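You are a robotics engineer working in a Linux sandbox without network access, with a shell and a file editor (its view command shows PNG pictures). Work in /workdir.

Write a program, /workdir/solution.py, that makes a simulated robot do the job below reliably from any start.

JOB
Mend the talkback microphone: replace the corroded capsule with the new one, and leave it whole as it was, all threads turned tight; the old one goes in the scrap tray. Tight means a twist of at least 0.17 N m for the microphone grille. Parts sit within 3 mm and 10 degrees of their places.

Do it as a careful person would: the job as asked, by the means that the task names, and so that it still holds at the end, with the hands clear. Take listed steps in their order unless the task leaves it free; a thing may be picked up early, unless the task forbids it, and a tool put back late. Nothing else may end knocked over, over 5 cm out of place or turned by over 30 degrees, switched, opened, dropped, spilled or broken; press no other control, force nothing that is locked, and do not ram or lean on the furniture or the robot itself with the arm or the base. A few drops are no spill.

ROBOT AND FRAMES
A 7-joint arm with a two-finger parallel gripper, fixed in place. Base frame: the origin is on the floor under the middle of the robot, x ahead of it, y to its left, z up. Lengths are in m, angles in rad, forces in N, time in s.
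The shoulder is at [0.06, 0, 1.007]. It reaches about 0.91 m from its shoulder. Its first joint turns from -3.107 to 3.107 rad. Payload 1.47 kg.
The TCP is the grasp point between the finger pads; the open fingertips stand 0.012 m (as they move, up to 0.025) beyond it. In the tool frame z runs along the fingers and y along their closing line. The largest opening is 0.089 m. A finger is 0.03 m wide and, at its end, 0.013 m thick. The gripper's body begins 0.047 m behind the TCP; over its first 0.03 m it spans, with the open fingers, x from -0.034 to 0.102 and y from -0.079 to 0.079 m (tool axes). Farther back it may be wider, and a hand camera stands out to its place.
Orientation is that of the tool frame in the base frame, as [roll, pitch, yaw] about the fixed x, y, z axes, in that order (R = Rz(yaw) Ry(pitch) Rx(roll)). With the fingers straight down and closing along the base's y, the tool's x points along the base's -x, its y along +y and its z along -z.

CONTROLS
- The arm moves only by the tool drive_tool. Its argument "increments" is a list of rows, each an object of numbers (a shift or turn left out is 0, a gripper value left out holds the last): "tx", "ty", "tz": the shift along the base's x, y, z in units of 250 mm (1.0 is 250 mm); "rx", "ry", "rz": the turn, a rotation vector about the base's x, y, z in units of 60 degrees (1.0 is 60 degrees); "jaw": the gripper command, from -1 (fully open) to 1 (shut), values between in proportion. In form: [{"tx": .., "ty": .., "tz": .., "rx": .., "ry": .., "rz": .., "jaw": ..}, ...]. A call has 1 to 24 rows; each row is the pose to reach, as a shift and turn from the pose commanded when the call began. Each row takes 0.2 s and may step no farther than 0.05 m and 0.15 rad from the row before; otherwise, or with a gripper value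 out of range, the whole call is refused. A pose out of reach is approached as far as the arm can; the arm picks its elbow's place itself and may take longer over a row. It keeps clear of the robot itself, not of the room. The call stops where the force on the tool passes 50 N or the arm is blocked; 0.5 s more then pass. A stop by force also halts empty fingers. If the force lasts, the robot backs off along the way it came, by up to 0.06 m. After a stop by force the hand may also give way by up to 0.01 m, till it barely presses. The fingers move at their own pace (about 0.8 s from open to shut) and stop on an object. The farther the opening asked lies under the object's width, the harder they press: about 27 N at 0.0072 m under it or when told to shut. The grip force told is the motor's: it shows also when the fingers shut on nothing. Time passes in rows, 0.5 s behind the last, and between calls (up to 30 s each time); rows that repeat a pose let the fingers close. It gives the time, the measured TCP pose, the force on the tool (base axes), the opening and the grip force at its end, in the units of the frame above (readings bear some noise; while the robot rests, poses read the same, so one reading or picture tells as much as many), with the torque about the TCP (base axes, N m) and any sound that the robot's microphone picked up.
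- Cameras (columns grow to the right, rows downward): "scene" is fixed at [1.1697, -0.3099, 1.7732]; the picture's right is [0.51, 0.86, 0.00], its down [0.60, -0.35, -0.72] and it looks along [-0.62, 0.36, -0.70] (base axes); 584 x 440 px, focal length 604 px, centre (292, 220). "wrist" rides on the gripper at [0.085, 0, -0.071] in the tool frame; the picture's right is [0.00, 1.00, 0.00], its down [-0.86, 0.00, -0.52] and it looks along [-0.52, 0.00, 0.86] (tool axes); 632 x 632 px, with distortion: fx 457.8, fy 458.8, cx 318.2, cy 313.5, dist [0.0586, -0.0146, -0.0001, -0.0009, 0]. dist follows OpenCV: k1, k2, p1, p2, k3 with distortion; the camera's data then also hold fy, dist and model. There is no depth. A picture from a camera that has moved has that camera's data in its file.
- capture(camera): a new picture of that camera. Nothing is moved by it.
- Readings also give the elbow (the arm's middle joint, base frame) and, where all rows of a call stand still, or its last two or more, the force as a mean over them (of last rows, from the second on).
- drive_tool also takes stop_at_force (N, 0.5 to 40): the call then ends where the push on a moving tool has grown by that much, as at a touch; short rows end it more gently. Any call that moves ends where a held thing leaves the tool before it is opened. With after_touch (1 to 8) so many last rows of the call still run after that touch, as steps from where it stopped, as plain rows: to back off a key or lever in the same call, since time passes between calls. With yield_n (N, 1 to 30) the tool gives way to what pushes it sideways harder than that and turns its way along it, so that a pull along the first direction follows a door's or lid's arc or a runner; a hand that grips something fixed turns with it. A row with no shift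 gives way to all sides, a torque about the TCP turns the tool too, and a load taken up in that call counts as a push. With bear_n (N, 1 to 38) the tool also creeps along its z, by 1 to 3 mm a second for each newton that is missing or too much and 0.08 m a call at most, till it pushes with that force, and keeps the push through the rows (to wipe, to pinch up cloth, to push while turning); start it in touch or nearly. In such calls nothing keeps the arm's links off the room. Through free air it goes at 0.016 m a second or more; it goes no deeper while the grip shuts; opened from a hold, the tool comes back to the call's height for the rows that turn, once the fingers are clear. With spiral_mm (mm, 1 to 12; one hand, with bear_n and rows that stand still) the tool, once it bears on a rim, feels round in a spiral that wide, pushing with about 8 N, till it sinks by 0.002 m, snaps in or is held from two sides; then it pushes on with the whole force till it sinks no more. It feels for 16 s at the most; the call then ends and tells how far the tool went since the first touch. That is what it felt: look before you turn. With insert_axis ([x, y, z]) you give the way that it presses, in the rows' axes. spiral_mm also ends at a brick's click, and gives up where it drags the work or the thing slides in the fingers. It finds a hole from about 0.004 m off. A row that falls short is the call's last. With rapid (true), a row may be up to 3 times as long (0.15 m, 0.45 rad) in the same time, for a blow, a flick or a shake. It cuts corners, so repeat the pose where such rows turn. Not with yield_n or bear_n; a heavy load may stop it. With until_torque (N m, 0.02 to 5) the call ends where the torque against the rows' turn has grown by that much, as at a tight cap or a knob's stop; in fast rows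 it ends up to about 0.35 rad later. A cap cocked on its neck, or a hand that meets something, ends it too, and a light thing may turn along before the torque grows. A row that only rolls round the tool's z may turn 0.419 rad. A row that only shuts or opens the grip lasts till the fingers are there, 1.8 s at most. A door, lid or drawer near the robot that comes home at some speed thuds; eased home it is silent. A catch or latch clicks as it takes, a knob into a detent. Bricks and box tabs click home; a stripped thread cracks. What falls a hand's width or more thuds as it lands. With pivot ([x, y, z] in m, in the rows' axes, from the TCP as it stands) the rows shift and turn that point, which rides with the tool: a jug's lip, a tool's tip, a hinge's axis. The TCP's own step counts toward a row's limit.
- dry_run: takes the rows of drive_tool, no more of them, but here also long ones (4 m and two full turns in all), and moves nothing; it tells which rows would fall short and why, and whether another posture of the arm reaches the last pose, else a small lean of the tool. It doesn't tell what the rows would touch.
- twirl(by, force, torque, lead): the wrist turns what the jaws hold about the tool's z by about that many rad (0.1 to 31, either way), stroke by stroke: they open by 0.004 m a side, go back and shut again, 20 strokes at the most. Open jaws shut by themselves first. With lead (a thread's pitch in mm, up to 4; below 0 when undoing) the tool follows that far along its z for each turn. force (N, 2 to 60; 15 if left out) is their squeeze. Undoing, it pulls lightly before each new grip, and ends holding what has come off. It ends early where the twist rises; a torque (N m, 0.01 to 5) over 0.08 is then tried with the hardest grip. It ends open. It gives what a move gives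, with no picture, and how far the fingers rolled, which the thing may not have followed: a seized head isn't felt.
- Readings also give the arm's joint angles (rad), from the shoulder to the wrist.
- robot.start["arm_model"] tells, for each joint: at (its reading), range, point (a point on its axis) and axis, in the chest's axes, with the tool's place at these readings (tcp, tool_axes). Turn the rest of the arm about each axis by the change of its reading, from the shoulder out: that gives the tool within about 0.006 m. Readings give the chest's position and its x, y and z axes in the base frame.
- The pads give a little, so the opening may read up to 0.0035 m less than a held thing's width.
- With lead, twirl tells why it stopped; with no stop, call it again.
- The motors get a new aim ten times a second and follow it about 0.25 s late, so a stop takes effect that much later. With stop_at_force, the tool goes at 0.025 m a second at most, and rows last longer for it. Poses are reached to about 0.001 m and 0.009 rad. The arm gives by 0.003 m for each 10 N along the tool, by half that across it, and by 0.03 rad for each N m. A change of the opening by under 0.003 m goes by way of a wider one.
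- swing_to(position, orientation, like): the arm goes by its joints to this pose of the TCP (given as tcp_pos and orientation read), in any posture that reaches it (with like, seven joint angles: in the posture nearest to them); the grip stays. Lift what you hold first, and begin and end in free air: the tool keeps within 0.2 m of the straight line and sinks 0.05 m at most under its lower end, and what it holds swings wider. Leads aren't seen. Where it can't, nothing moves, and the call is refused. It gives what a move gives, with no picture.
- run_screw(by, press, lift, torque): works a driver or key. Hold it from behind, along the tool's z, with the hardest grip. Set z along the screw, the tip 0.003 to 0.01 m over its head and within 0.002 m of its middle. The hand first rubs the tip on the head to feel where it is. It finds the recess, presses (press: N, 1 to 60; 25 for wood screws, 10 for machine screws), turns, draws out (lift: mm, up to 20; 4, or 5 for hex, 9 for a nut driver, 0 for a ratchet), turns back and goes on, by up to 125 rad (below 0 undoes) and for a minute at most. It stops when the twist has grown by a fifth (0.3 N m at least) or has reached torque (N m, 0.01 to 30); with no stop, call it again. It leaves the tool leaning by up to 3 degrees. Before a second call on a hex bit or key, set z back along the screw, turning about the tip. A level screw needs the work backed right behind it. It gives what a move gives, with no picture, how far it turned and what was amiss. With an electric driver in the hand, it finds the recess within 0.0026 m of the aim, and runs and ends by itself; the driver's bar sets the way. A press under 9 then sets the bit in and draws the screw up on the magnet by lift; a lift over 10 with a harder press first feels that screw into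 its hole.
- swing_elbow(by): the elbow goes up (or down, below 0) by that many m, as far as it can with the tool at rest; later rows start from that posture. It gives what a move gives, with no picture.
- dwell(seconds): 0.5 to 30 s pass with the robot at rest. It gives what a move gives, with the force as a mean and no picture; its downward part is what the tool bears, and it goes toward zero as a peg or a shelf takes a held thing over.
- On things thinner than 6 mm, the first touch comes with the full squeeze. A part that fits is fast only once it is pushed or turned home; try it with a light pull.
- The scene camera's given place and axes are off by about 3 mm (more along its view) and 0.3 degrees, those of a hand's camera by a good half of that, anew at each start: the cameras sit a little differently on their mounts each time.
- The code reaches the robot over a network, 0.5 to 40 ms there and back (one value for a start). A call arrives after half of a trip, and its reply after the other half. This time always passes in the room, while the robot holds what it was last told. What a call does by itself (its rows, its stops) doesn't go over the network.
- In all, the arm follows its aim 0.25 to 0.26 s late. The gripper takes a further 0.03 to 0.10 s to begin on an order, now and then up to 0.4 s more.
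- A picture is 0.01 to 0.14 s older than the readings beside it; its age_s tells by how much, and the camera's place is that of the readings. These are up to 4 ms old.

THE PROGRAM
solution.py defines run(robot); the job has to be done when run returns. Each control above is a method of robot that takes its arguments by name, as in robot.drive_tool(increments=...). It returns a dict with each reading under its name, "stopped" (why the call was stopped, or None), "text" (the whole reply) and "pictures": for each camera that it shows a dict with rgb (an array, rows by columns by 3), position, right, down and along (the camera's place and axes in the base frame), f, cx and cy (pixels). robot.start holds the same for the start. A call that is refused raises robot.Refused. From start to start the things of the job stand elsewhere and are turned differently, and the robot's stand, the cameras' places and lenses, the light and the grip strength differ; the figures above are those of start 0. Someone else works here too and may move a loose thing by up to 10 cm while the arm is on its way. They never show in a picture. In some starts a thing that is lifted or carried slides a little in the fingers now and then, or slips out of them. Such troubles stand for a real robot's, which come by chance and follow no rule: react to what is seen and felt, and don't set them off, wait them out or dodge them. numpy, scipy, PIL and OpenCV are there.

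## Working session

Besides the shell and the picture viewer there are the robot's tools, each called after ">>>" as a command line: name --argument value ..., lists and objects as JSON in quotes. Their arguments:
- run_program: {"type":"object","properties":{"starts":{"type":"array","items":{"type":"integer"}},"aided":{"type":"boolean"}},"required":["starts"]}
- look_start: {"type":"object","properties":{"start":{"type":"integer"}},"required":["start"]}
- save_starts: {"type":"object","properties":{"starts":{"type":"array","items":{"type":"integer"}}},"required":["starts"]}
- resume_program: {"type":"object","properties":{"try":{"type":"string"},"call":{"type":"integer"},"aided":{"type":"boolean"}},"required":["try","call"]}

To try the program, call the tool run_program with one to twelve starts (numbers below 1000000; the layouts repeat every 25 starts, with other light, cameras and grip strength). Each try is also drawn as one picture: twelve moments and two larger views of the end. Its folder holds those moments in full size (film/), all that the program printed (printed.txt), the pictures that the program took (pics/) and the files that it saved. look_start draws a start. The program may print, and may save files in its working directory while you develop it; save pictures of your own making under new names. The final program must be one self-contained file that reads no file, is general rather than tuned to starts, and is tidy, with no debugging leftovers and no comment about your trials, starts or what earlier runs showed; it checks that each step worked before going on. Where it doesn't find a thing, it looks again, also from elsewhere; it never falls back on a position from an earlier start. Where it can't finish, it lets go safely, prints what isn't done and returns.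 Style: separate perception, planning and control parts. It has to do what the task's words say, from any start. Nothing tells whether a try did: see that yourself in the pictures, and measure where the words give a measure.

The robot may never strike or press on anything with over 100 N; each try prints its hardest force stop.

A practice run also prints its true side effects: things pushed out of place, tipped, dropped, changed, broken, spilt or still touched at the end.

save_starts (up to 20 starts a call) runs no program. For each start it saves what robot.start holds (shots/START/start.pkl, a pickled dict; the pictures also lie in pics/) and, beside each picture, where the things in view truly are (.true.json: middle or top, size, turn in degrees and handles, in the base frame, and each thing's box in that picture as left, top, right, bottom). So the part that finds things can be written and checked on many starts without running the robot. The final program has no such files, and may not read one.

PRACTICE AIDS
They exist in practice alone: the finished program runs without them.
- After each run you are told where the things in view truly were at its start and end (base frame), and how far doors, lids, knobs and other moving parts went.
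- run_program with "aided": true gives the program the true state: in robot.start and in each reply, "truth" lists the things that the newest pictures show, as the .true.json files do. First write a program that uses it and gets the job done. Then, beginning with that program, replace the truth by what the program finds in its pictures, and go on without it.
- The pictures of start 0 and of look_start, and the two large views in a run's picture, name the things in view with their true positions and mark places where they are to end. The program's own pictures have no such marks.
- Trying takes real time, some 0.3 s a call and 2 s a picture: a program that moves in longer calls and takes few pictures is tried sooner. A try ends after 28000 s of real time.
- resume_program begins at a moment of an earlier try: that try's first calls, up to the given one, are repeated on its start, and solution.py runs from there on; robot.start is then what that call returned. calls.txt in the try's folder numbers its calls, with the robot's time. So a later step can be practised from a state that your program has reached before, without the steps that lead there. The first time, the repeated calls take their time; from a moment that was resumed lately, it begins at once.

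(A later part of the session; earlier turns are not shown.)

```bash
cd /workdir; cat > dev/t_puton.py <<'E'
import glob,re,sys
rows=[]
for f in sorted(sum((glob.glob(f'runs/{p}*/trace.txt') for p in sys.argv[1:]),[])):
    for sec in open(f).read().split('== ')[1:]:
        if not sec.startswith('put_on'): continue
        m=re.findall(r'< measure_held held \[(.*?)\] \[(.*?)\] at .*? tilt ([\d.]+) err \[(.*?)\] tilt\* (\S+)',sec)
        if not m: continue
        lean=float(re.findall(r'lean (\S+)',sec.split('wrench')[0])[-1])
        e=[float(x) for x in m[0][3].split()]
        pre=re.findall(r'< confirm at .*? tilt ([\d.]+)',sec)
        rows.append((round(lean,1),f.split('/')[1],len(m),'pre',pre[0],'tilt',m[0][2],m[0][4],'err',e,'FAIL' if ' ! ' in sec else ''))
for r in sorted(rows): print(*r)
E
python3 dev/t_puton.py 037 045 047 048 035 034
```

```text
-0.6 048_start16 3 pre 1.7 tilt 1.1 3 err [0.1, 0.2, -0.7] FAIL
-0.6 048_start17 1 pre 0.5 tilt 1.7 1 err [-0.4, -0.0, -0.7] 
-0.6 048_start2 3 pre 1.4 tilt 2.0 3 err [-0.6, -1.0, -1.3] FAIL
-0.4 048_start18 1 pre 1.4 tilt 0.5 2 err [-0.0, 0.3, -0.1] 
-0.4 048_start7 3 pre 1.3 tilt 1.4 1 err [-2.1, 0.1, -2.6] FAIL
-0.2 037_start0 1 pre 1.1 tilt 1.9 1 err [0.5, -0.6, -0.0] 
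-0.2 045_start18 1 pre 1.0 tilt 0.9 0 err [0.6, -0.5, 0.3] 
-0.2 048_start1 1 pre 0.7 tilt 0.3 1 err [0.2, 0.2, -0.3] 
0.0 034_start26 1 pre 0.9 tilt 0.4 1 err [0.1, 0.0, -0.6] 
-0.0 034_start27 1 pre 0.6 tilt 0.7 1 err [-0.1, 0.8, -0.1] 
0.0 034_start28 1 pre 0.7 tilt 0.5 1 err [-0.1, -0.3, 0.0] 
-0.0 034_start35 1 pre 0.6 tilt 0.9 0 err [-0.1, 0.3, -0.7] 
-0.0 035_start32 1 pre 0.6 tilt 0.4 1 err [-0.4, -0.1, 0.1] 
-0.0 035_start39 1 pre 0.9 tilt 0.4 1 err [-0.2, 0.1, -0.2] 
-0.0 037_start12 1 pre 0.8 tilt 0.2 1 err [0.1, -0.2, 0.3] 
0.0 037_start19 1 pre 0.8 tilt 0.3 1 err [0.4, 0.2, -0.3] 
-0.0 037_start22 1 pre 0.9 tilt 0.8 1 err [0.1, -0.5, -0.5] 
-0.0 037_start24 1 pre 0.5 tilt 0.5 0 err [0.5, 0.1, 0.3] 
0.0 037_start4 1 pre 0.9 tilt 0.3 1 err [-0.3, 0.5, -0.6] 
-0.0 045_start14 1 pre 0.9 tilt 0.6 1 err [-0.6, 0.4, -0.9] 
0.0 045_start16 1 pre 0.7 tilt 0.4 1 err [-0.3, -0.2, -0.7] 
0.0 045_start21 1 pre 0.5 tilt 0.5 1 err [-0.4, -0.4, -0.1] 
0.0 045_start23 1 pre 0.5 tilt 0.9 0 err [0.2, 0.2, -0.2] 
-0.0 045_start8 1 pre 0.8 tilt 0.6 0 err [-0.0, -0.1, -0.2] 
0.0 047_start29 1 pre 0.8 tilt 0.6 1 err [0.0, 0.1, 0.1] 
0.0 047_start30 1 pre 0.8 tilt 0.4 1 err [-0.2, 0.5, -0.8] 
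0.0 047_start31 1 pre 1.0 tilt 0.2 1 err [0.1, -0.0, -0.4] 
0.0 047_start44300 1 pre 0.6 tilt 0.7 1 err [-0.7, 0.4, -2.2] 
-0.0 047_start9 1 pre 0.3 tilt 0.9 0 err [0.3, -0.1, -0.8] 
-0.0 048_start16 1 pre 0.2 tilt 0.5 0 err [-0.3, -0.7, -0.1] 
0.0 048_start2 1 pre 0.5 tilt 0.6 1 err [0.0, 0.2, -0.4] 
0.0 048_start7 1 pre 0.5 tilt 0.3 1 err [-0.8, -0.9, -0.2] 
```

```bash
cd /workdir; ls; ls src dev; wc -l src/*.py; ls runs | tail -20
```

```text
build.py
dev
pics
runs
shots
solution.py
src
start0
dev:
P.py
aided_v1.py
base.py
cal.pkl
cam.py
col.py
data.py
diag.py
e1.py
e2.py
e3.py
e4.py
ed.py
extra.py
hook.py
lint.py
mkdrop.py
ov.pkl
ov.py
s.png
scene0.png
scene1.png
scene2.png
sheet.py
solution_036.py
solution_046.py
src_036
src_039
survey.py
t1.py
t13.py
t2.py
t3.py
t30.py
t38.py
t4.py
t5.py
t6.py
t_ba.py
t_card.py
t_cast.py
t_coarse.py
t_dim.py
t_far.py
t_find.py
t_grille.py
t_grille2.py
t_held.py
t_marks.py
t_mount.py
t_mounted.py
t_old.py
t_old2.py
t_puton.py
t_survey.py
t_untw.py
tb.py
tb2.py
tball.py
tcrop.py
te.py
tfacet.py
theld.py
them.py
tid.py
tins.py
tm.py
tm2.py
tr.sh
tsearch.pkl
tsearch.py
tstand.py
tt.py
ttray.py
ttray2.py
tyaw.py
tyaw2.py
v1.py
v2.py
v3.py
v4.py
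wrists.png
x.py
x_cast.py
x_far.py

src:
a_head.py
b_view.py
c_edges.py
d_marks.py
e_solids.py
f_survey.py
g_calib.py
i_plan.py
j_control.py
k_job.py
  170 src/a_head.py
  109 src/b_view.py
  108 src/c_edges.py
  133 src/d_marks.py
  221 src/e_solids.py
  120 src/f_survey.py
   35 src/g_calib.py
  388 src/i_plan.py
  564 src/j_control.py
  339 src/k_job.py
 2187 total
046_start43112
046_start44300
046_start45501
046_start46702
046_start47903
046_start48104
046_start49305
046_start50506
046_start51707
047_start29
047_start30
047_start31
047_start44300
047_start9
048_start1
048_start16
048_start17
048_start18
048_start2
048_start7
```

```bash
cd /workdir; cat src/k_job.py
```

```text
# --------------------------------------------------------------------------
# The job
# --------------------------------------------------------------------------

STROKE = 2 * (np.pi - ROLL_MARGIN) - 0.1
STEADYING_PRESS = 6
TIGHT = 0.24
ATTEMPTS = 6


class Job:
    """Does whichever step is due, judged by the state of things, till none is left."""

    def __init__(self, robot):
        self.world = World()
        self.hand = Hand(robot, self.world)
        self.scout = Scout(self.hand, self.world)
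        self.arm = self.hand.arm
        self.capsule_home = self.tight = self.jammed = False
        self.turned_in, self.twist = THREAD_ANGLE, 0.0

    def due(self):
        """The steps that can be done now, the most pressing first, with the part that each is about."""
        world = self.world
        grille, old, new = world.parts
        if not world.bench:
            return [(self.survey, None)]
        if self.hand.part:
            return [(self.put_aside, self.hand.part)]
        steps = [(self.scout.search, part) for part in world.parts if not part.pose]
        if world.mounted(grille) and (self.jammed or not (self.capsule_home and world.threaded)):
            steps.append((self.take_off, grille))
        if old.pose and not world.scrapped(old) and not (world.mounted(old) and world.mounted(grille)):
            steps.append((self.scrap, old))
        if new.pose and not (self.capsule_home or world.mounted(grille) or world.mounted(old)):
            steps.append((self.plug_in, new) if new.pose.tilt < 0.2 else (self.stand_up, new))
        if self.capsule_home and grille.pose and not world.mounted(grille):
            steps.append((self.put_on, grille) if grille.pose.tilt < 0.2 else (self.stand_up, grille))
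        if self.capsule_home and world.threaded and not (self.tight or self.jammed):
            steps.append((self.screw_tight, grille))
        return steps

    def run(self):
        attempts = Counter()
        while steps := [step for step in self.due() if attempts[step] < ATTEMPTS]:
            action, part = steps[0]
            attempts[action, part] += 1
            try:
                action(part)
            except Trouble as trouble:
                self.recover(trouble)
            if self.capsule_home and 'pop' in self.arm.heard:
                self.capsule_home = self.tight = False
        self.finish()

    def recover(self, trouble):
        print(f'Trouble: {trouble}')
        try:
            if self.hand.part and not self.arm.grip_width:
                self.hand.lose()
            self.hand.back_off()
        except Dropped as drop:
            self.recover(drop)
        except Trouble as more:
            print(f'Trouble: {more}')

    def finish(self):
        """Empty the hand, rise clear and tell how things stand."""
        try:
            if self.hand.part:
                self.hand.unload()
            self.hand.back_off()
            self.arm.feel(0.03 * UP, 12, 0.005)
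        except Trouble as trouble:
            self.recover(trouble)
        undone = [task for done, task in (
            (self.world.scrapped(self.world.old), 'the corroded capsule is not in the scrap tray'),
            (self.capsule_home, 'the new capsule is not fitted'),
            (self.tight, 'the grille is not screwed on tight')) if not done]
        print(f"Not done: {'; '.join(undone)}." if undone else f'Done; the grille is tight at {self.twist:.2f} N m.')

    def survey(self, _):
        self.arm.open_to(FULL_OPENING)
        self.scout.survey()

    # Taking and putting down.

    def fetch(self, part, goals):
        """Take the part so that it can be brought to one of the goals; returns the tool's pose there."""
        plan = plan_transfer(part, self.world.room(part), goals, self.arm.tool)
        if not plan:
            raise Trouble(f'there is no way to take the {part.name}')
        grasp, goal = plan
        planned = part.waist
        self.arm.open_to(part.solid.opening)
        self.hand.go(grasp.shifted(APPROACH * UP))
        if self.arm.twisted:
            self.hand.go(grasp.shifted(APPROACH * UP))
        self.scout.confirm(part)
        self.hand.reach_down(grasp.shifted(part.waist - planned))
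        self.hand.close_on(part)
        self.pull_clear(part)
        return goal

    def pull_clear(self, part):
        """Lift the gripped part straight up; where it catches, or the microphone comes along, set it back."""
        arm, start = self.arm, self.arm.tool
        pull = 8 if part is self.world.grille else 20
        if arm.feel(0.012 * UP, pull, 0.002) or arm.wrench(2)[0][2] < -3.5 or arm.feel(0.04 * UP, 8, 0.004):
            arm.feel(start.origin - arm.tool.origin, 12, 0.002)
            self.hand.let_go()
            raise Stuck(f'the {part.name} does not come free')

    def resting_places(self, part, tilt=0.0):
        """Goals that rest the part on a bare piece of the bench."""
        return resting_goals(part.solid, self.world.rest_spots(part), tilt)

    def put_down(self, goals):
        """Put the held part down at the best of these goals, and check that it stays."""
        part = self.hand.part
        goal = cheapest(goals(self.hand.held), self.world.room(), part.solid.width + 0.018, self.arm.tool)[1]
        if not goal:
            raise Trouble(f'there is no place for the {part.name}')
        self.hand.set_down(goal)
        self.scout.confirm(part)

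    def put_aside(self, part):
        upright, lying = self.resting_places(part), self.resting_places(part, part.solid.lying_tilt)
        self.put_down(lambda held: itertools.chain(upright(held), ((cost + 20, tool) for cost, tool in lying(held))))

    def stand_up(self, part):
        """Stand a fallen part up or, where the hand can't do that in one go, lay it so that it can."""
        room, goals = self.world.room(part), self.resting_places(part)
        if not plan_transfer(part, room, goals, self.arm.tool):
            goals = righting_goals(part, self.world.rest_spots(part), room)
        self.fetch(part, goals)
        self.put_down(goals)

    # The steps of the repair.

    def grip_grille(self, roll):
        """Grip the grille where it sits on the microphone, the last joint at this roll, and press it down."""
        arm, world = self.arm, self.world
        grasp = hand_pose(at_height(world.foot, THREAD_START + GRILLE.waist + 0.007), outward(world.foot) + roll)
        arm.open_to(GRILLE.width + 0.014)
        if arm.tool.origin[2] > grasp.origin[2] + 0.02:
            self.hand.go(grasp.shifted(APPROACH * UP))
            self.hand.reach_down(grasp)
        else:
            arm.twist(roll - arm.roll, 0, 0.4)
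            arm.settle(grasp)
        if not arm.shut_on(GRILLE.width):
            raise Trouble('the fingers missed the grille')
        arm.press(STEADYING_PRESS)

    def take_off(self, grille):
        """Unscrew the grille and stand it on the bench."""
        self.tight = False
        try:
            if self.world.threaded or self.turned_in > 0:
                self.unscrew()
                grille.pose = Pose.along(at_height(self.world.foot, THREAD_START), UP, THREAD_ANGLE - self.turned_in)
                self.hand.take_over(grille)
                self.turned_in = max(self.turned_in, 0)
                self.pull_clear(grille)
            else:
                self.fetch(grille, self.resting_places(grille))
        except Stuck:
            self.turned_in += STROKE
            raise
        self.jammed, self.turned_in = False, 0
        self.put_aside(grille)

    def unscrew(self):
        """Turn the grille back past the start of its thread, or till it binds; ends holding it.

        A grille that only rests on the neck binds when turned back, so a loose one is first turned in a little.
        """
        self.scout.over_microphone()
        limit = 0.6
        if not (self.jammed or self.turned_in >= THREAD_ANGLE):
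            self.grip_grille(ROLL_MARGIN + 1.5)
            limit = 0.6 if self.turn_grille(-1.4, 0.14, until_torque=0.15) else 0.2
        while self.turned_in > -1.5:
            self.grip_grille(ROLL_MARGIN + 0.05)
            if self.turn_grille(STROKE, 0.4, until_torque=limit):
                break
            limit = 0.2
        self.arm.drive([row(0.002 * UP)])

    def turn_grille(self, angle, step, **options):
        """Turn the gripped grille and keep count; returns why the turn stopped early, if it did."""
        before = self.arm.roll
        stopped = self.arm.twist(angle, STEADYING_PRESS, step, **options)
        self.turned_in -= self.arm.roll - before
        return stopped

    def scrap(self, old):
        """Pull the corroded capsule out, or pick it up, and lay it in the tray."""
        tilt = min((0, CAPSULE.lying_tilt, np.pi), key=lambda rest: abs(rest - old.pose.tilt))

        def in_tray():
            self.scout.find_tray()
            return resting_goals(CAPSULE, [(0, at_height(self.world.tray.origin, TRAY_FLOOR))], tilt)

        self.fetch(old, in_tray())
        self.put_down(in_tray())

    def plug_in(self, new):
        """Push the new capsule home, red dot over red dot."""
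        hand, world = self.hand, self.world

        def home(held):
            return world.socket.shifted(-PIN_LENGTH * UP) * held.inverse()

        if not world.mounted(new):
            self.scout.measure_socket()
        self.scout.measure_new()
        self.fetch(new, lambda held: [(0, home(held))])
        for attempt in range(4):
            view = self.hover(lambda: home(hand.held).shifted((PIN_LENGTH + 0.015) * UP))
            if not self.scout.sight_socket(view):
                continue
            self.measure_held(view)
            hand.go(home(hand.held).shifted((PIN_LENGTH + 0.008) * UP))
            self.measure_held(hand.eyes.wrist())
            if self.push_home(home(hand.held), feel_round=attempt > 0):
                break
            hand.lift(0.02)
        else:
            raise Trouble('the new capsule does not go home')
        hand.let_go()
        hand.lift(0.05)
        self.scout.confirm(new)
        if new.pose.origin[2] > CAPSULE_FOOT + 0.002:
            raise Trouble('the new capsule stands too high')
        self.capsule_home = True

    def hover(self, over):
        """Bring the held part next to `over()`, and measure the microphone from there; returns the picture."""
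        hand = self.hand
        for _ in range(3):
            hand.go(plan_hover(over(), self.world.room(), self.arm.opening, hand.cargo))
            view = hand.eyes.wrist()
            if self.scout.sight_microphone(view):
                return view
        raise Trouble('the microphone does not show clearly')

    def measure_held(self, view):
        hand, tool = self.hand, self.arm.tool
        if hand.part is self.world.grille:
            hand.held = measure_held(view, hand.part, tool, hand.held) or hand.held
        elif found := measure_capsule(view, tool * hand.held):
            hand.held = tool.inverse() * found[0]

    def push_home(self, home, feel_round):
        """Push the held capsule's pins into the socket; tells whether it snapped in."""
        arm = self.arm
        arm.heard = ''
        arm.settle(home.shifted((PIN_LENGTH + 0.002) * UP), self.hand.held.origin, 0.0005)
        arm.feel(-(PIN_LENGTH + 0.008) * UP, 14, 0.001)
        if 'snap' not in arm.heard and feel_round:
            arm.press(12, spiral_mm=3, insert_axis=[0, 0, -1])
        snapped = arm.heard.rfind('snap') > arm.heard.rfind('pop')
        arm.heard = ''
        return snapped

    def put_on(self, grille):
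        """Lower the grille over the capsule, if it can be the way round it was, till it rests on its thread."""
        hand, world = self.hand, self.world

        def on_neck(held):
            neck = at_height(world.foot, THREAD_START)
            return [(3 * abs(wrap(off)), Pose.along(neck, UP, THREAD_ANGLE + off) * held.inverse()) for off in HEADINGS]

        def seat():
            part = Pose.along(at_height(world.foot, THREAD_START))
            pose = planned * hand.held
            upright = planned.turned(np.cross(pose.axis, UP), pose.origin)
            return upright.shifted(part.origin - pose.origin)

        grille.pose = Pose.along(grille.pose.origin, grille.pose.axis, grille.mark)
        planned = self.fetch(grille, on_neck)
        clear = CAPSULE_FOOT + CAPSULE_LENGTH - THREAD_START
        for _ in range(3):
            self.measure_held(self.hover(lambda: seat().shifted((clear + 0.018) * UP)))
            hand.go(seat().shifted((clear + 0.012) * UP))
            if self.lower_collar(seat(), clear):
                break
            hand.lift(clear + 0.01)
        else:
            raise Trouble('the grille does not go down to its thread')
        hand.let_go(0.014)
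        hand.lift(0.05)
        self.scout.confirm(grille)

    def lower_collar(self, seat, clear):
        """Feel the held grille down past the capsule; tells whether the neck is well inside its collar."""
        arm = self.arm
        for height, below in ((clear + 0.003, 0.011), (0.011, -0.006)):
            arm.settle(seat.shifted(height * UP), self.hand.held.origin, 0.0005)
            if arm.feel((below - height) * UP, 3, 0.001 if below < 0 else 0.002):
                break
        return arm.tool.origin[2] < seat.origin[2] + 0.007

    def screw_tight(self, grille):
        """Run the grille down its thread, tighten it, and check that it sits flush."""
        arm = self.arm
        for _ in range(int(np.ceil(THREAD_ANGLE / STROKE)) + 2):
            self.grip_grille(2 * np.pi - ROLL_MARGIN - 0.05)
            if self.turn_grille(-STROKE, 0.14, until_torque=0.15) and self.nip_up():
                break
        else:
            self.jammed = True
            raise Trouble('the grille does not take its thread')
        arm.open_to(GRILLE.width + 0.02)
        self.hand.lift(0.055)
        self.scout.confirm(grille)
        if grille.pose.origin[2] > GRILLE_FOOT + 0.0018 or self.turned_in < THREAD_ANGLE / 2:
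            self.jammed = True
            raise Trouble('the grille is tight but not flush')
        self.tight, self.turned_in = True, THREAD_ANGLE

    def nip_up(self):
        """Turn on in small steps till the twist is that of a tight thread; tells whether it got there."""
        for _ in range(12):
            if self.arm.roll < 0.3:
                break
            self.turn_grille(-0.05, 0.025)
            self.twist = self.arm.wrench()[1][2]
            if self.twist > TIGHT:
                return True
        return False


def run(robot):
    Job(robot).run()
```

```bash
cd /workdir; cat src/j_control.py
```

```text
# --------------------------------------------------------------------------
# Control
# --------------------------------------------------------------------------


class Trouble(Exception):
    """A step didn't work as it should."""


class Refusal(Trouble):
    """The robot would not make a move."""


class Stuck(Trouble):
    """The gripped part can't be lifted."""


class Dropped(Trouble):
    """The held part has left the fingers."""


def row(shift=(0, 0, 0), vector=(0, 0, 0)):
    values = [*(np.asarray(shift) / 0.25), *(np.asarray(vector) / (np.pi / 3))]
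    return dict(zip(('tx', 'ty', 'tz', 'rx', 'ry', 'rz'), map(float, values)))


def rows_through(start, poses):
    """Rows for these poses; a turn that goes on past half a circle keeps its direction."""
    rows, last = [], np.zeros(3)
    for pose in poses:
        vector = Rotation.from_matrix(pose.axes @ start.axes.T).as_rotvec()
        if np.linalg.norm(vector - last) > np.pi:
            vector = vector - 2 * np.pi * unit(vector)
        rows.append(row(pose.origin - start.origin, vector))
        last = vector
    return rows


class Arm:
    """Moves, grips and feels."""

    def __init__(self, robot):
        self.robot = robot
        self.reading = robot.start
        self.grip_width = None
        self.heard = ''

    @property
    def tool(self):
        return Pose(np.array(self.reading['tcp_pos'], float),
                    Rotation.from_euler('xyz', self.reading['orientation']).as_matrix())

    @property
    def opening(self):
        return self.reading['gripper_width']

    @property
    def roll(self):
        """The tool's roll, on that side of the last joint's stop where the joint really is."""
        by_joint = np.pi - self.reading['joint angles'][6]
        return by_joint + wrap(roll_of(self.tool) - by_joint)

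    @property
    def twisted(self):
        """Whether the shoulder or the wrist has got into a flipped posture, where joints soon run out."""
        _, _, upper_arm, _, forearm, wrist, _ = self.reading['joint angles']
        return abs(upper_arm) > 1.3 or (abs(forearm) > np.pi / 2 and wrist < -0.3)

    def call(self, control, **arguments):
        """Run a control; returns why it stopped early, if it did."""
        try:
            self.reading = getattr(self.robot, control)(**arguments)
        except self.robot.Refused as refusal:
            raise Refusal(f'a move was refused: {refusal}')
        self.heard += ' ' + str(self.reading.get('heard', ''))
        stopped = self.reading['stopped']
        if self.grip_width and (self.opening < self.grip_width - 0.004 or 'left the tool' in (stopped or '')):
            self.grip_width = None
            raise Dropped('the part slipped out of the fingers')
        return stopped

    def drive(self, rows, **options):
        return self.call('drive_tool', increments=rows, **options)

    def swing(self, goal):
        """Go by the joints to a pose in free air, in the plain posture; returns why the arm stopped, if it did."""
        return self.call('swing_to', position=goal.origin.tolist(), like=plain_posture(goal),
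                         orientation=Rotation.from_matrix(goal.axes).as_euler('xyz').tolist())

    def can_follow(self, poses):
        """Whether the joints allow this way."""
        rows = rows_through(self.tool, poses)[::-(len(poses) // 24 + 1)][::-1]
        try:
            return 'fall short' not in self.robot.dry_run(increments=rows)['text']
        except self.robot.Refused:
            return True

    def follow(self, poses, **options):
        """Go through these poses; returns why the arm stopped on the way, if it did."""
        start = self.tool
        for first in range(0, len(poses), 22):
            leg = poses[first:first + 22]
            stopped = self.drive(rows_through(start, leg), **options)
            if stopped:
                return stopped
            start = leg[-1]
        return None

    def settle(self, goal, point=np.zeros(3), within=0.0006):
        """Work the tool to the goal till `point` (in the tool's frame) is sideways within that of its place."""
        for _ in range(10):
            tool = self.tool
            miss = goal(point) - tool(point)
            vector = Rotation.from_matrix(goal.axes @ tool.axes.T).as_rotvec()
            if np.hypot(*miss[:2]) < within and abs(miss[2]) < 0.0012 and np.linalg.norm(vector) < 0.012:
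                return
            if np.linalg.norm(miss) > 0.003 or np.linalg.norm(vector) > 0.03:
                stopped = self.follow(glide(tool, goal, 0, 0.01))
            else:
                stopped = self.drive([row(0.6 * (goal.origin - tool.origin), 0.6 * vector)])
            if stopped:
                raise Trouble(f'the arm was stopped: {stopped}')
        if np.linalg.norm(goal(point) - self.tool(point)) > 0.004:
            raise Trouble('the arm does not get to its place')

    def feel(self, shift, force, step):
        """Shift the tool till it meets this force; tells whether it did."""
        count = max(1, int(np.ceil(np.linalg.norm(shift) / step)))
        tool = self.tool
        return bool(self.follow([tool.shifted(shift * k / count) for k in range(1, count + 1)], stop_at_force=force))

    def open_to(self, width):
        self.grip_width = None
        self.drive([{'jaw': float(np.clip(1 - 2 * width / FULL_OPENING, -1, 1))}])

    def shut(self):
        """Shut the fingers; returns the opening at which they stop."""
        self.drive([{'jaw': 1.0}])
        return self.opening

    def shut_on(self, width):
        return width - 0.006 < self.shut() < width + 0.004

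    def wait_still(self):
        for _ in range(6):
            before = self.tool
            self.call('dwell', seconds=0.5)
            probe = [0.085, 0, 0.1]
            if np.linalg.norm(self.tool(probe) - before(probe)) < 0.0003:
                return

    def wrench(self, count=4):
        """The mean force and torque on the resting tool."""
        samples = []
        for _ in range(count):
            self.call('dwell', seconds=0.5)
            samples.append([self.reading['force'], self.reading['wrist_torque']])
        return np.mean(samples, 0)

    def twist(self, angle, press, step, **options):
        """Turn about the vertical (positive: anticlockwise from above), pressing down with that force."""
        if press:
            options['bear_n'] = press
        count = int(np.ceil(abs(angle) / step))
        for first in range(0, count, 24):
            stopped = self.drive([row(vector=angle * k / count * UP) for k in range(1, min(24, count - first) + 1)],
                                 **options)
            if stopped:
                return stopped
        return None

    def press(self, force, **options):
        return self.drive([row()] * 3, bear_n=force, **options)


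class Eyes:
    """Takes pictures.  The wrist camera's place is reckoned from the tool's, so that both agree."""

    def __init__(self, robot, arm):
        self.robot, self.arm = robot, arm
        self.mount = arm.tool.inverse()(robot.start['pictures']['wrist']['position'])
        self.calibration = Calibration()

    def scene(self):
        return View(self.robot.capture(camera='scene')['pictures']['scene'])

    def wrist(self):
        self.arm.wait_still()
        picture = self.robot.capture(camera='wrist')['pictures']['wrist']
        return View(dict(picture, position=self.arm.tool(self.mount)), self.calibration.error)


class Hand:
    """Takes the tool about the room, and parts from place to place."""

    def __init__(self, robot, world):
        self.arm = Arm(robot)
        self.eyes = Eyes(robot, self.arm)
        self.world = world
        self.part = self.held = None

    @property
    def cargo(self):
        return self.part and self.held(self.part.solid.skin())

    def bar(self, goal, reason):
        """Keep later plans away from a pose that the arm can't get to."""
        self.world.barred.append(goal)
        return Trouble(reason)

    def go(self, goal):
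        """Get to the goal, by the joints where both ends of the way are in free air."""
        if self.arm.twisted:
            self.untwist()
        if min(self.arm.tool.origin[2], goal.origin[2]) < OVERVIEW_HEIGHT - 0.06 or not self.swing(goal):
            self.travel(goal)

    def untwist(self):
        """Rise toward free air as far as the joints allow, and swing back into the plain posture."""
        arm = self.arm
        high = plan_overview(arm.tool.origin)
        if route := next(self.routes(Pose(high.origin, arm.tool.axes), 0), None):
            arm.follow(route[0])
        if arm.tool.origin[2] > GRILLE_TOP + 0.05:
            self.swing(high)

    def swing(self, goal):
        """Whether the arm got there by its joints."""
        try:
            return not self.arm.swing(goal)
        except Refusal:
            return False

    def routes(self, goal, spin):
        arm = self.arm
        step = 0.02 if self.part else 0.03
        return plan_routes(arm.tool, goal, spin, self.world.room(), arm.opening, self.cargo, step)

    def travel(self, goal):
        """Take a clear route to the goal; the way down is felt."""
        arm = self.arm
        routes = self.routes(goal, plan_spin(arm.tool, arm.roll, goal))
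        route = next((route for route in routes if arm.can_follow(route[0] + route[1])), None)
        if not route:
            raise self.bar(goal, 'there is no clear way')
        stopped = arm.follow(route[0]) or arm.follow(route[1], stop_at_force=8)
        if stopped:
            raise self.bar(goal, f'the arm was stopped: {stopped}')

    def look(self, point, distance, headings=HEADINGS):
        """A wrist picture of the point, taken from `distance` before the fingers."""
        goal = plan_look(point, distance, self.world.room(), self.arm.opening, self.arm.tool, headings)
        if goal is None:
            raise Trouble('there is no place to look from')
        self.go(goal)
        return self.eyes.wrist()

    def reach_down(self, grasp):
        """Lower the open fingers round a part."""
        arm = self.arm
        arm.settle(Pose(at_height(grasp.origin, arm.tool.origin[2]), grasp.axes), within=0.002)
        if arm.feel(grasp.origin - arm.tool.origin, 6, 0.005):
            raise self.bar(grasp, 'the fingers met something')
        arm.settle(grasp)

    def close_on(self, part):
        """Grip the part that stands between the fingers."""
        if not self.arm.shut_on(part.solid.width):
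            raise Trouble(f'the fingers missed the {part.name}')
        self.take_over(part)

    def take_over(self, part):
        """From now on the gripped part goes with the tool, squared up between the pads."""
        seen = self.arm.tool.inverse() * part.pose
        waist = seen(part.solid.waist * UP)
        square = seen.turned(np.cross(seen.axis, unit(seen.axis * [1, 0, 1])), waist)
        self.part, self.held = part, square.shifted([0, -waist[1], 0])
        self.arm.grip_width = self.arm.opening
        part.pose = None

    def lift(self, height):
        """Raise the tool straight up, feeling for anything that holds it back."""
        if self.arm.feel(height * UP, 9, 0.005):
            raise Trouble('something holds the hand back')

    def let_go(self, gap=0.018):
        """Open the fingers round the held part, which stays where it is."""
        part, pose = self.part, self.arm.tool * self.held
        self.arm.open_to(part.solid.width + gap)
        part.pose, part.last_seen, part.mark = pose, pose.origin, bearing(pose.axes[:, 0])
        self.part = self.held = None

    def set_down(self, goal):
        """Lower the held part till it stands, let go and rise.  It stands early where it has slid in the fingers."""
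        arm, part = self.arm, self.part
        self.go(goal.shifted((SLIDE + 0.008) * UP))
        arm.settle(goal.shifted((SLIDE + 0.008) * UP), within=0.001)
        if not arm.feel(-(SLIDE + 0.018) * UP, 3, 0.002):
            foot = self.world.foot
            away = level(bearing(goal.origin - foot))
            self.world.bench.end_at(goal.origin - 0.01 * away, away)
            raise Trouble('there is nothing to stand the part on')
        self.let_go()
        part.pose = part.pose.shifted((goal.origin[2] - arm.tool.origin[2]) * UP)
        self.lift(0.05)

    def unload(self):
        """Lower the held part, here or else over the tray, and let go only once it rests on something."""
        arm = self.arm
        for place in filter(None, (arm.tool, self.world.tray)):
            if flat_distance(place.origin, arm.tool.origin) > 0.01:
                self.go(Pose(at_height(place.origin, BENCH + 0.12), arm.tool.axes))
            if arm.feel((BENCH - arm.tool.origin[2]) * UP, 3, 0.003):
                return self.let_go()
            self.lift(0.12)

    def lose(self):
        """Give up a part that has slipped; if the fingertips have caught it, lower it till it stands."""
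        arm = self.arm
        self.part.last_seen = arm.tool.origin
        self.part = self.held = None
        if arm.shut() > 0.01:
            arm.feel((BENCH + 0.03 - arm.tool.origin[2]) * UP, 3, 0.003)

    def back_off(self):
        """After trouble: let go of what is fixed, and rise clear."""
        arm = self.arm
        if not self.part and arm.opening < 0.07:
            arm.open_to(arm.opening + 0.015)
        rise = np.clip(BENCH + 0.19 - arm.tool.origin[2], 0, 0.06)
        if rise > 0.002:
            arm.feel(rise * UP, 12, 0.005)


class Scout:
    """Takes the camera to things, and writes what it finds into the world."""

    def __init__(self, hand, world):
        self.hand, self.eyes, self.world = hand, hand.eyes, world
        self.lookalikes = []

    def overview(self, point):
        self.hand.go(plan_overview(point))
        return self.eyes.wrist()

    def tries(self, looks):
        """The results of those looks that the arm can take."""
        for look in looks:
            try:
                yield look()
            except Dropped:
                raise
            except Trouble:
                self.hand.back_off()

    def outlooks(self, near):
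        """Pictures of the bench round a point: from short of it, from all sides, then to its left and right."""
        sides = [partial(self.hand.look, at_height(near, BENCH), 0.26, [outward(near) + np.pi * k / 4])
                 for k in (3, 5, 7, 1)]
        wider = [partial(self.overview, SHOULDER + turn(0.5 * k * UP) @ (near - SHOULDER)) for k in (1, -1, 2)]
        return self.tries([partial(self.overview, near)] + sides + wider)

    def base_in(self, view, near):
        found = [foot for foot, score in find_bases(view, near, 0.4) if score > 0.52 and within_reach(foot)
                 and all(flat_distance(foot, other) > 0.03 for other in self.lookalikes)]
        return found[0] if found else None

    def find_microphone(self):
        """The microphone's foot: sought where the scene camera shows a base or a tray, then all round."""
        scene = self.eyes.scene()
        guesses = [foot for foot, score in find_bases(scene, SHOULDER, 0.85) if score > 0.25]
        guesses += [tray.origin for tray, _ in find_trays(scene, SHOULDER, 0.85)[:2]]
        guesses += [SHOULDER + 0.55 * level(0.45 * k) for k in (0, 1, -1, 2, -2, 3, -3, 4, -4)]
        for guess in filter(within_reach, guesses):
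            view = self.overview(guess)
            foot = self.base_in(view, guess)
            if foot is not None and flat_distance(foot, guess) > 0.04:
                view = self.overview(foot)
                foot = self.base_in(view, foot)
            if foot is not None:
                return foot, view
        raise Trouble('the microphone is nowhere to be seen')

    def survey(self):
        """Find the microphone and what stands round it."""
        world, arm = self.world, self.hand.arm
        world.foot, view = self.find_microphone()
        for part in (world.grille, world.old):
            part.pose = Pose.along(at_height(world.foot, part.home))
        world.new.last_seen = world.foot
        bench = BenchMap(view, world.foot, finger_mask(view, arm.tool, arm.opening))
        for view in itertools.islice(itertools.chain([view], self.outlooks(world.foot)), 6):
            world.card = world.card or find_card(view, world.foot)
            world.tray = world.tray or self.tray_in(view, world.foot)
            if world.block is None:
                found = [pose for pose, score in find_part(view, world.new, world.foot, 0.35) if score > SURE]
                world.block = found[0](CAPSULE.waist * UP) if found else None
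            if world.card and world.tray and world.block is not None:
                break
        if world.block is not None:
            world.new.pose = Pose.along(at_height(world.block, BLOCK_FOOT))
        self.calibrate()
        world.bench = bench

    def calibrate(self):
        """Measure the microphone's base from two opposite sides, which shows how the camera sits."""
        sightings = []
        for roll in (np.pi + ROLL_MARGIN + 0.02, ROLL_MARGIN + 0.02):
            view = self.over_microphone(outward(self.world.foot) + roll + np.array([0, 0.2, 0.4]))
            sightings.append((view, measure_base(view, self.world.foot)))
        if any(point is None for _, point in sightings) or flat_distance(sightings[0][1], sightings[1][1]) > 0.012:
            raise Trouble('the microphone does not stand still')
        self.world.move_microphone(self.eyes.calibration.learn(sightings, BASE_TOP, 0.0004))
        view.correct(self.eyes.calibration.error)
        if not self.on_microphone(self.world.grille, view):
            self.lookalikes.append(self.world.foot)
            raise Trouble('what looked like the microphone has no grille')

    def sight_microphone(self, view):
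        """Measure the microphone in this picture; if it has been moved, find it anew and say no."""
        world = self.world
        top = measure_base(view, world.foot)
        if top is not None:
            world.move_microphone(view.on_level(view.project(top), BASE_TOP))
            return True
        for view in self.outlooks(world.foot):
            foot = self.base_in(view, world.foot)
            if foot is not None and flat_distance(foot, world.foot) < 0.2:
                world.move_microphone(foot)
                return False
        raise Trouble('the microphone is nowhere to be seen')

    def over_microphone(self, headings=HEADINGS):
        """A close picture of the microphone, which is measured in it."""
        for _ in range(3):
            view = self.hand.look(at_height(self.world.foot, GRILLE_TOP), 0.035, headings)
            if self.sight_microphone(view):
                return view
        raise Trouble('the microphone does not show clearly')

    def on_microphone(self, part, *views):
        """Whether the pictures show the part on top of the microphone; if so, its pose is noted."""
        foot = self.world.foot
        if any(measure_socket(view, foot) for view in views):
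            return False
        pose, score = fit_mounted(views, part, foot)
        if len(views) > 1:
            askew, rival = fit_askew(views, part, foot)
            if rival > score + 0.15:
                pose, score = askew, rival
        if score < 0.7:
            return False
        part.pose = pose
        return True

    def sight_socket(self, view):
        socket = measure_socket(view, self.world.foot)
        if socket:
            self.world.socket = Pose(view.on_level(view.project(socket.origin), SOCKET_TOP), socket.axes)
        return socket

    def measure_socket(self):
        """Measure the empty socket from two sides."""
        sightings, first = [], self.hand.arm.roll
        for roll in (first, first + np.pi * (1 if first < np.pi else -1)):
            view = self.over_microphone(outward(self.world.foot) + roll + np.array([0, 0.3, -0.3, 0.6, -0.6]))
            socket = self.sight_socket(view)
            if socket:
                sightings.append((view, socket.origin))
        if not sightings:
            raise Trouble('the socket does not show')
        if len(sightings) == 2 and flat_distance(sightings[0][1], sightings[1][1]) < 0.006:
            self.world.socket.origin = self.eyes.calibration.learn(sightings, SOCKET_TOP, 0.001)

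    @staticmethod
    def tray_in(view, near):
        found = [tray for tray, misfit in find_trays(view, near, 0.35) if misfit < 0.025 and within_reach(tray.origin)]
        return found[0] if found else None

    def find_tray(self):
        """Look at the tray from above, wherever it stands now."""
        world = self.world
        for _ in range(3):
            near = world.tray.origin if world.tray else world.foot
            close = self.tries([partial(self.hand.look, near, 0.19)] if world.tray else [])
            trays = (self.tray_in(view, near) for view in itertools.chain(close, self.outlooks(near)))
            world.tray = next(filter(None, trays), None)
            if not world.tray:
                break
            if flat_distance(world.tray.origin, near) < 0.03:
                return
        raise Trouble('the scrap tray is nowhere to be seen')

    def measure_new(self):
        """Measure the standing new capsule, going round it till its red dots show."""
        part = self.world.new
        rolls = sorted((0.6, 2 * np.pi - 0.6), key=lambda roll: abs(roll - self.hand.arm.roll))
        rolls += [2.1, np.pi, 4.2] if rolls[1] < np.pi else [4.2, np.pi, 2.1]
        sides = outward(part.waist) + np.array(rolls)[:, None] + [0, -0.1, 0.1, -0.25, 0.25]
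        misses = 0
        for view in self.tries([partial(self.hand.look, part.waist, 0.055, side) for side in sides]):
            pose, dotted = measure_capsule(view, part.pose, upright=True) or (None, False)
            part.pose = pose or part.pose
            if dotted:
                return
            misses += pose is None
            if misses > 1:
                break
        part.last_seen, part.pose = part.waist, None
        raise Trouble('the new capsule does not show clearly')

    def confirm(self, part):
        """Check in a picture from here that the part is where it was, and measure it again."""
        view, world, before = self.eyes.wrist(), self.world, part.pose
        part.last_seen = part.waist
        if world.mounted(part):
            if not self.sight_microphone(view):
                raise Trouble('the microphone has been moved')
        if part is world.new and before.tilt < 0.1:
            part.pose = (measure_capsule(view, before, upright=True) or [None])[0]
        elif world.mounted(part):
            part.pose = part.pose if self.on_microphone(part, view) else None
        else:
            part.pose = fit_again(view, part)
        if not part.pose or np.linalg.norm(part.waist - part.last_seen) > 0.018:
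            raise Trouble(f'the {part.name} is not where it was')

    def two_sides(self, look):
        """Two pictures by `look(headings)`, from sides about a quarter turn apart."""
        first = look(HEADINGS)
        heading = heading_of(self.hand.arm.tool)
        return first, look([other for other in HEADINGS if 1.0 < abs(wrap(other - heading)) < 2.2])

    def inspect(self, part, near):
        """Whether close pictures from two sides show the part near this point; if so, its pose is noted."""
        views = self.two_sides(partial(self.hand.look, at_height(near, BENCH + 0.02), 0.1))
        found = find_part(views[1], part, near, 0.08)
        pose, score = fit_resting(views, part, found[0][0](part.solid.waist * UP) if found else near)
        if score < 0.75:
            return False
        part.pose = pose
        if part is self.world.new:
            standing = Pose.along(at_height(part.waist, BENCH))
            faces = filter(None, (measure_capsule(view, standing) for view in views))
            part.pose = next((face for face, _ in faces if face.tilt < 0.3), pose)
        return True

    def search(self, part):
        """Find a part whose place isn't known."""
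        world, dismissed = self.world, []
        self.hand.arm.open_to(FULL_OPENING)
        if flat_distance(part.last_seen, world.foot) < 0.06:
            if self.on_microphone(part, *self.two_sides(self.over_microphone)):
                return
        for view in self.outlooks(part.last_seen):
            for pose, score in find_part(view, part, part.last_seen, 0.45):
                near = pose(part.solid.waist * UP)
                if score > 0.9 and all(flat_distance(near, other) > 0.02 for other in dismissed):
                    dismissed.append(near)
                    if any(self.tries([partial(self.inspect, part, near)])):
                        return
        part.last_seen = next_round(world.foot, part.last_seen)
        raise Trouble(f'the {part.name} is nowhere to be seen')
```

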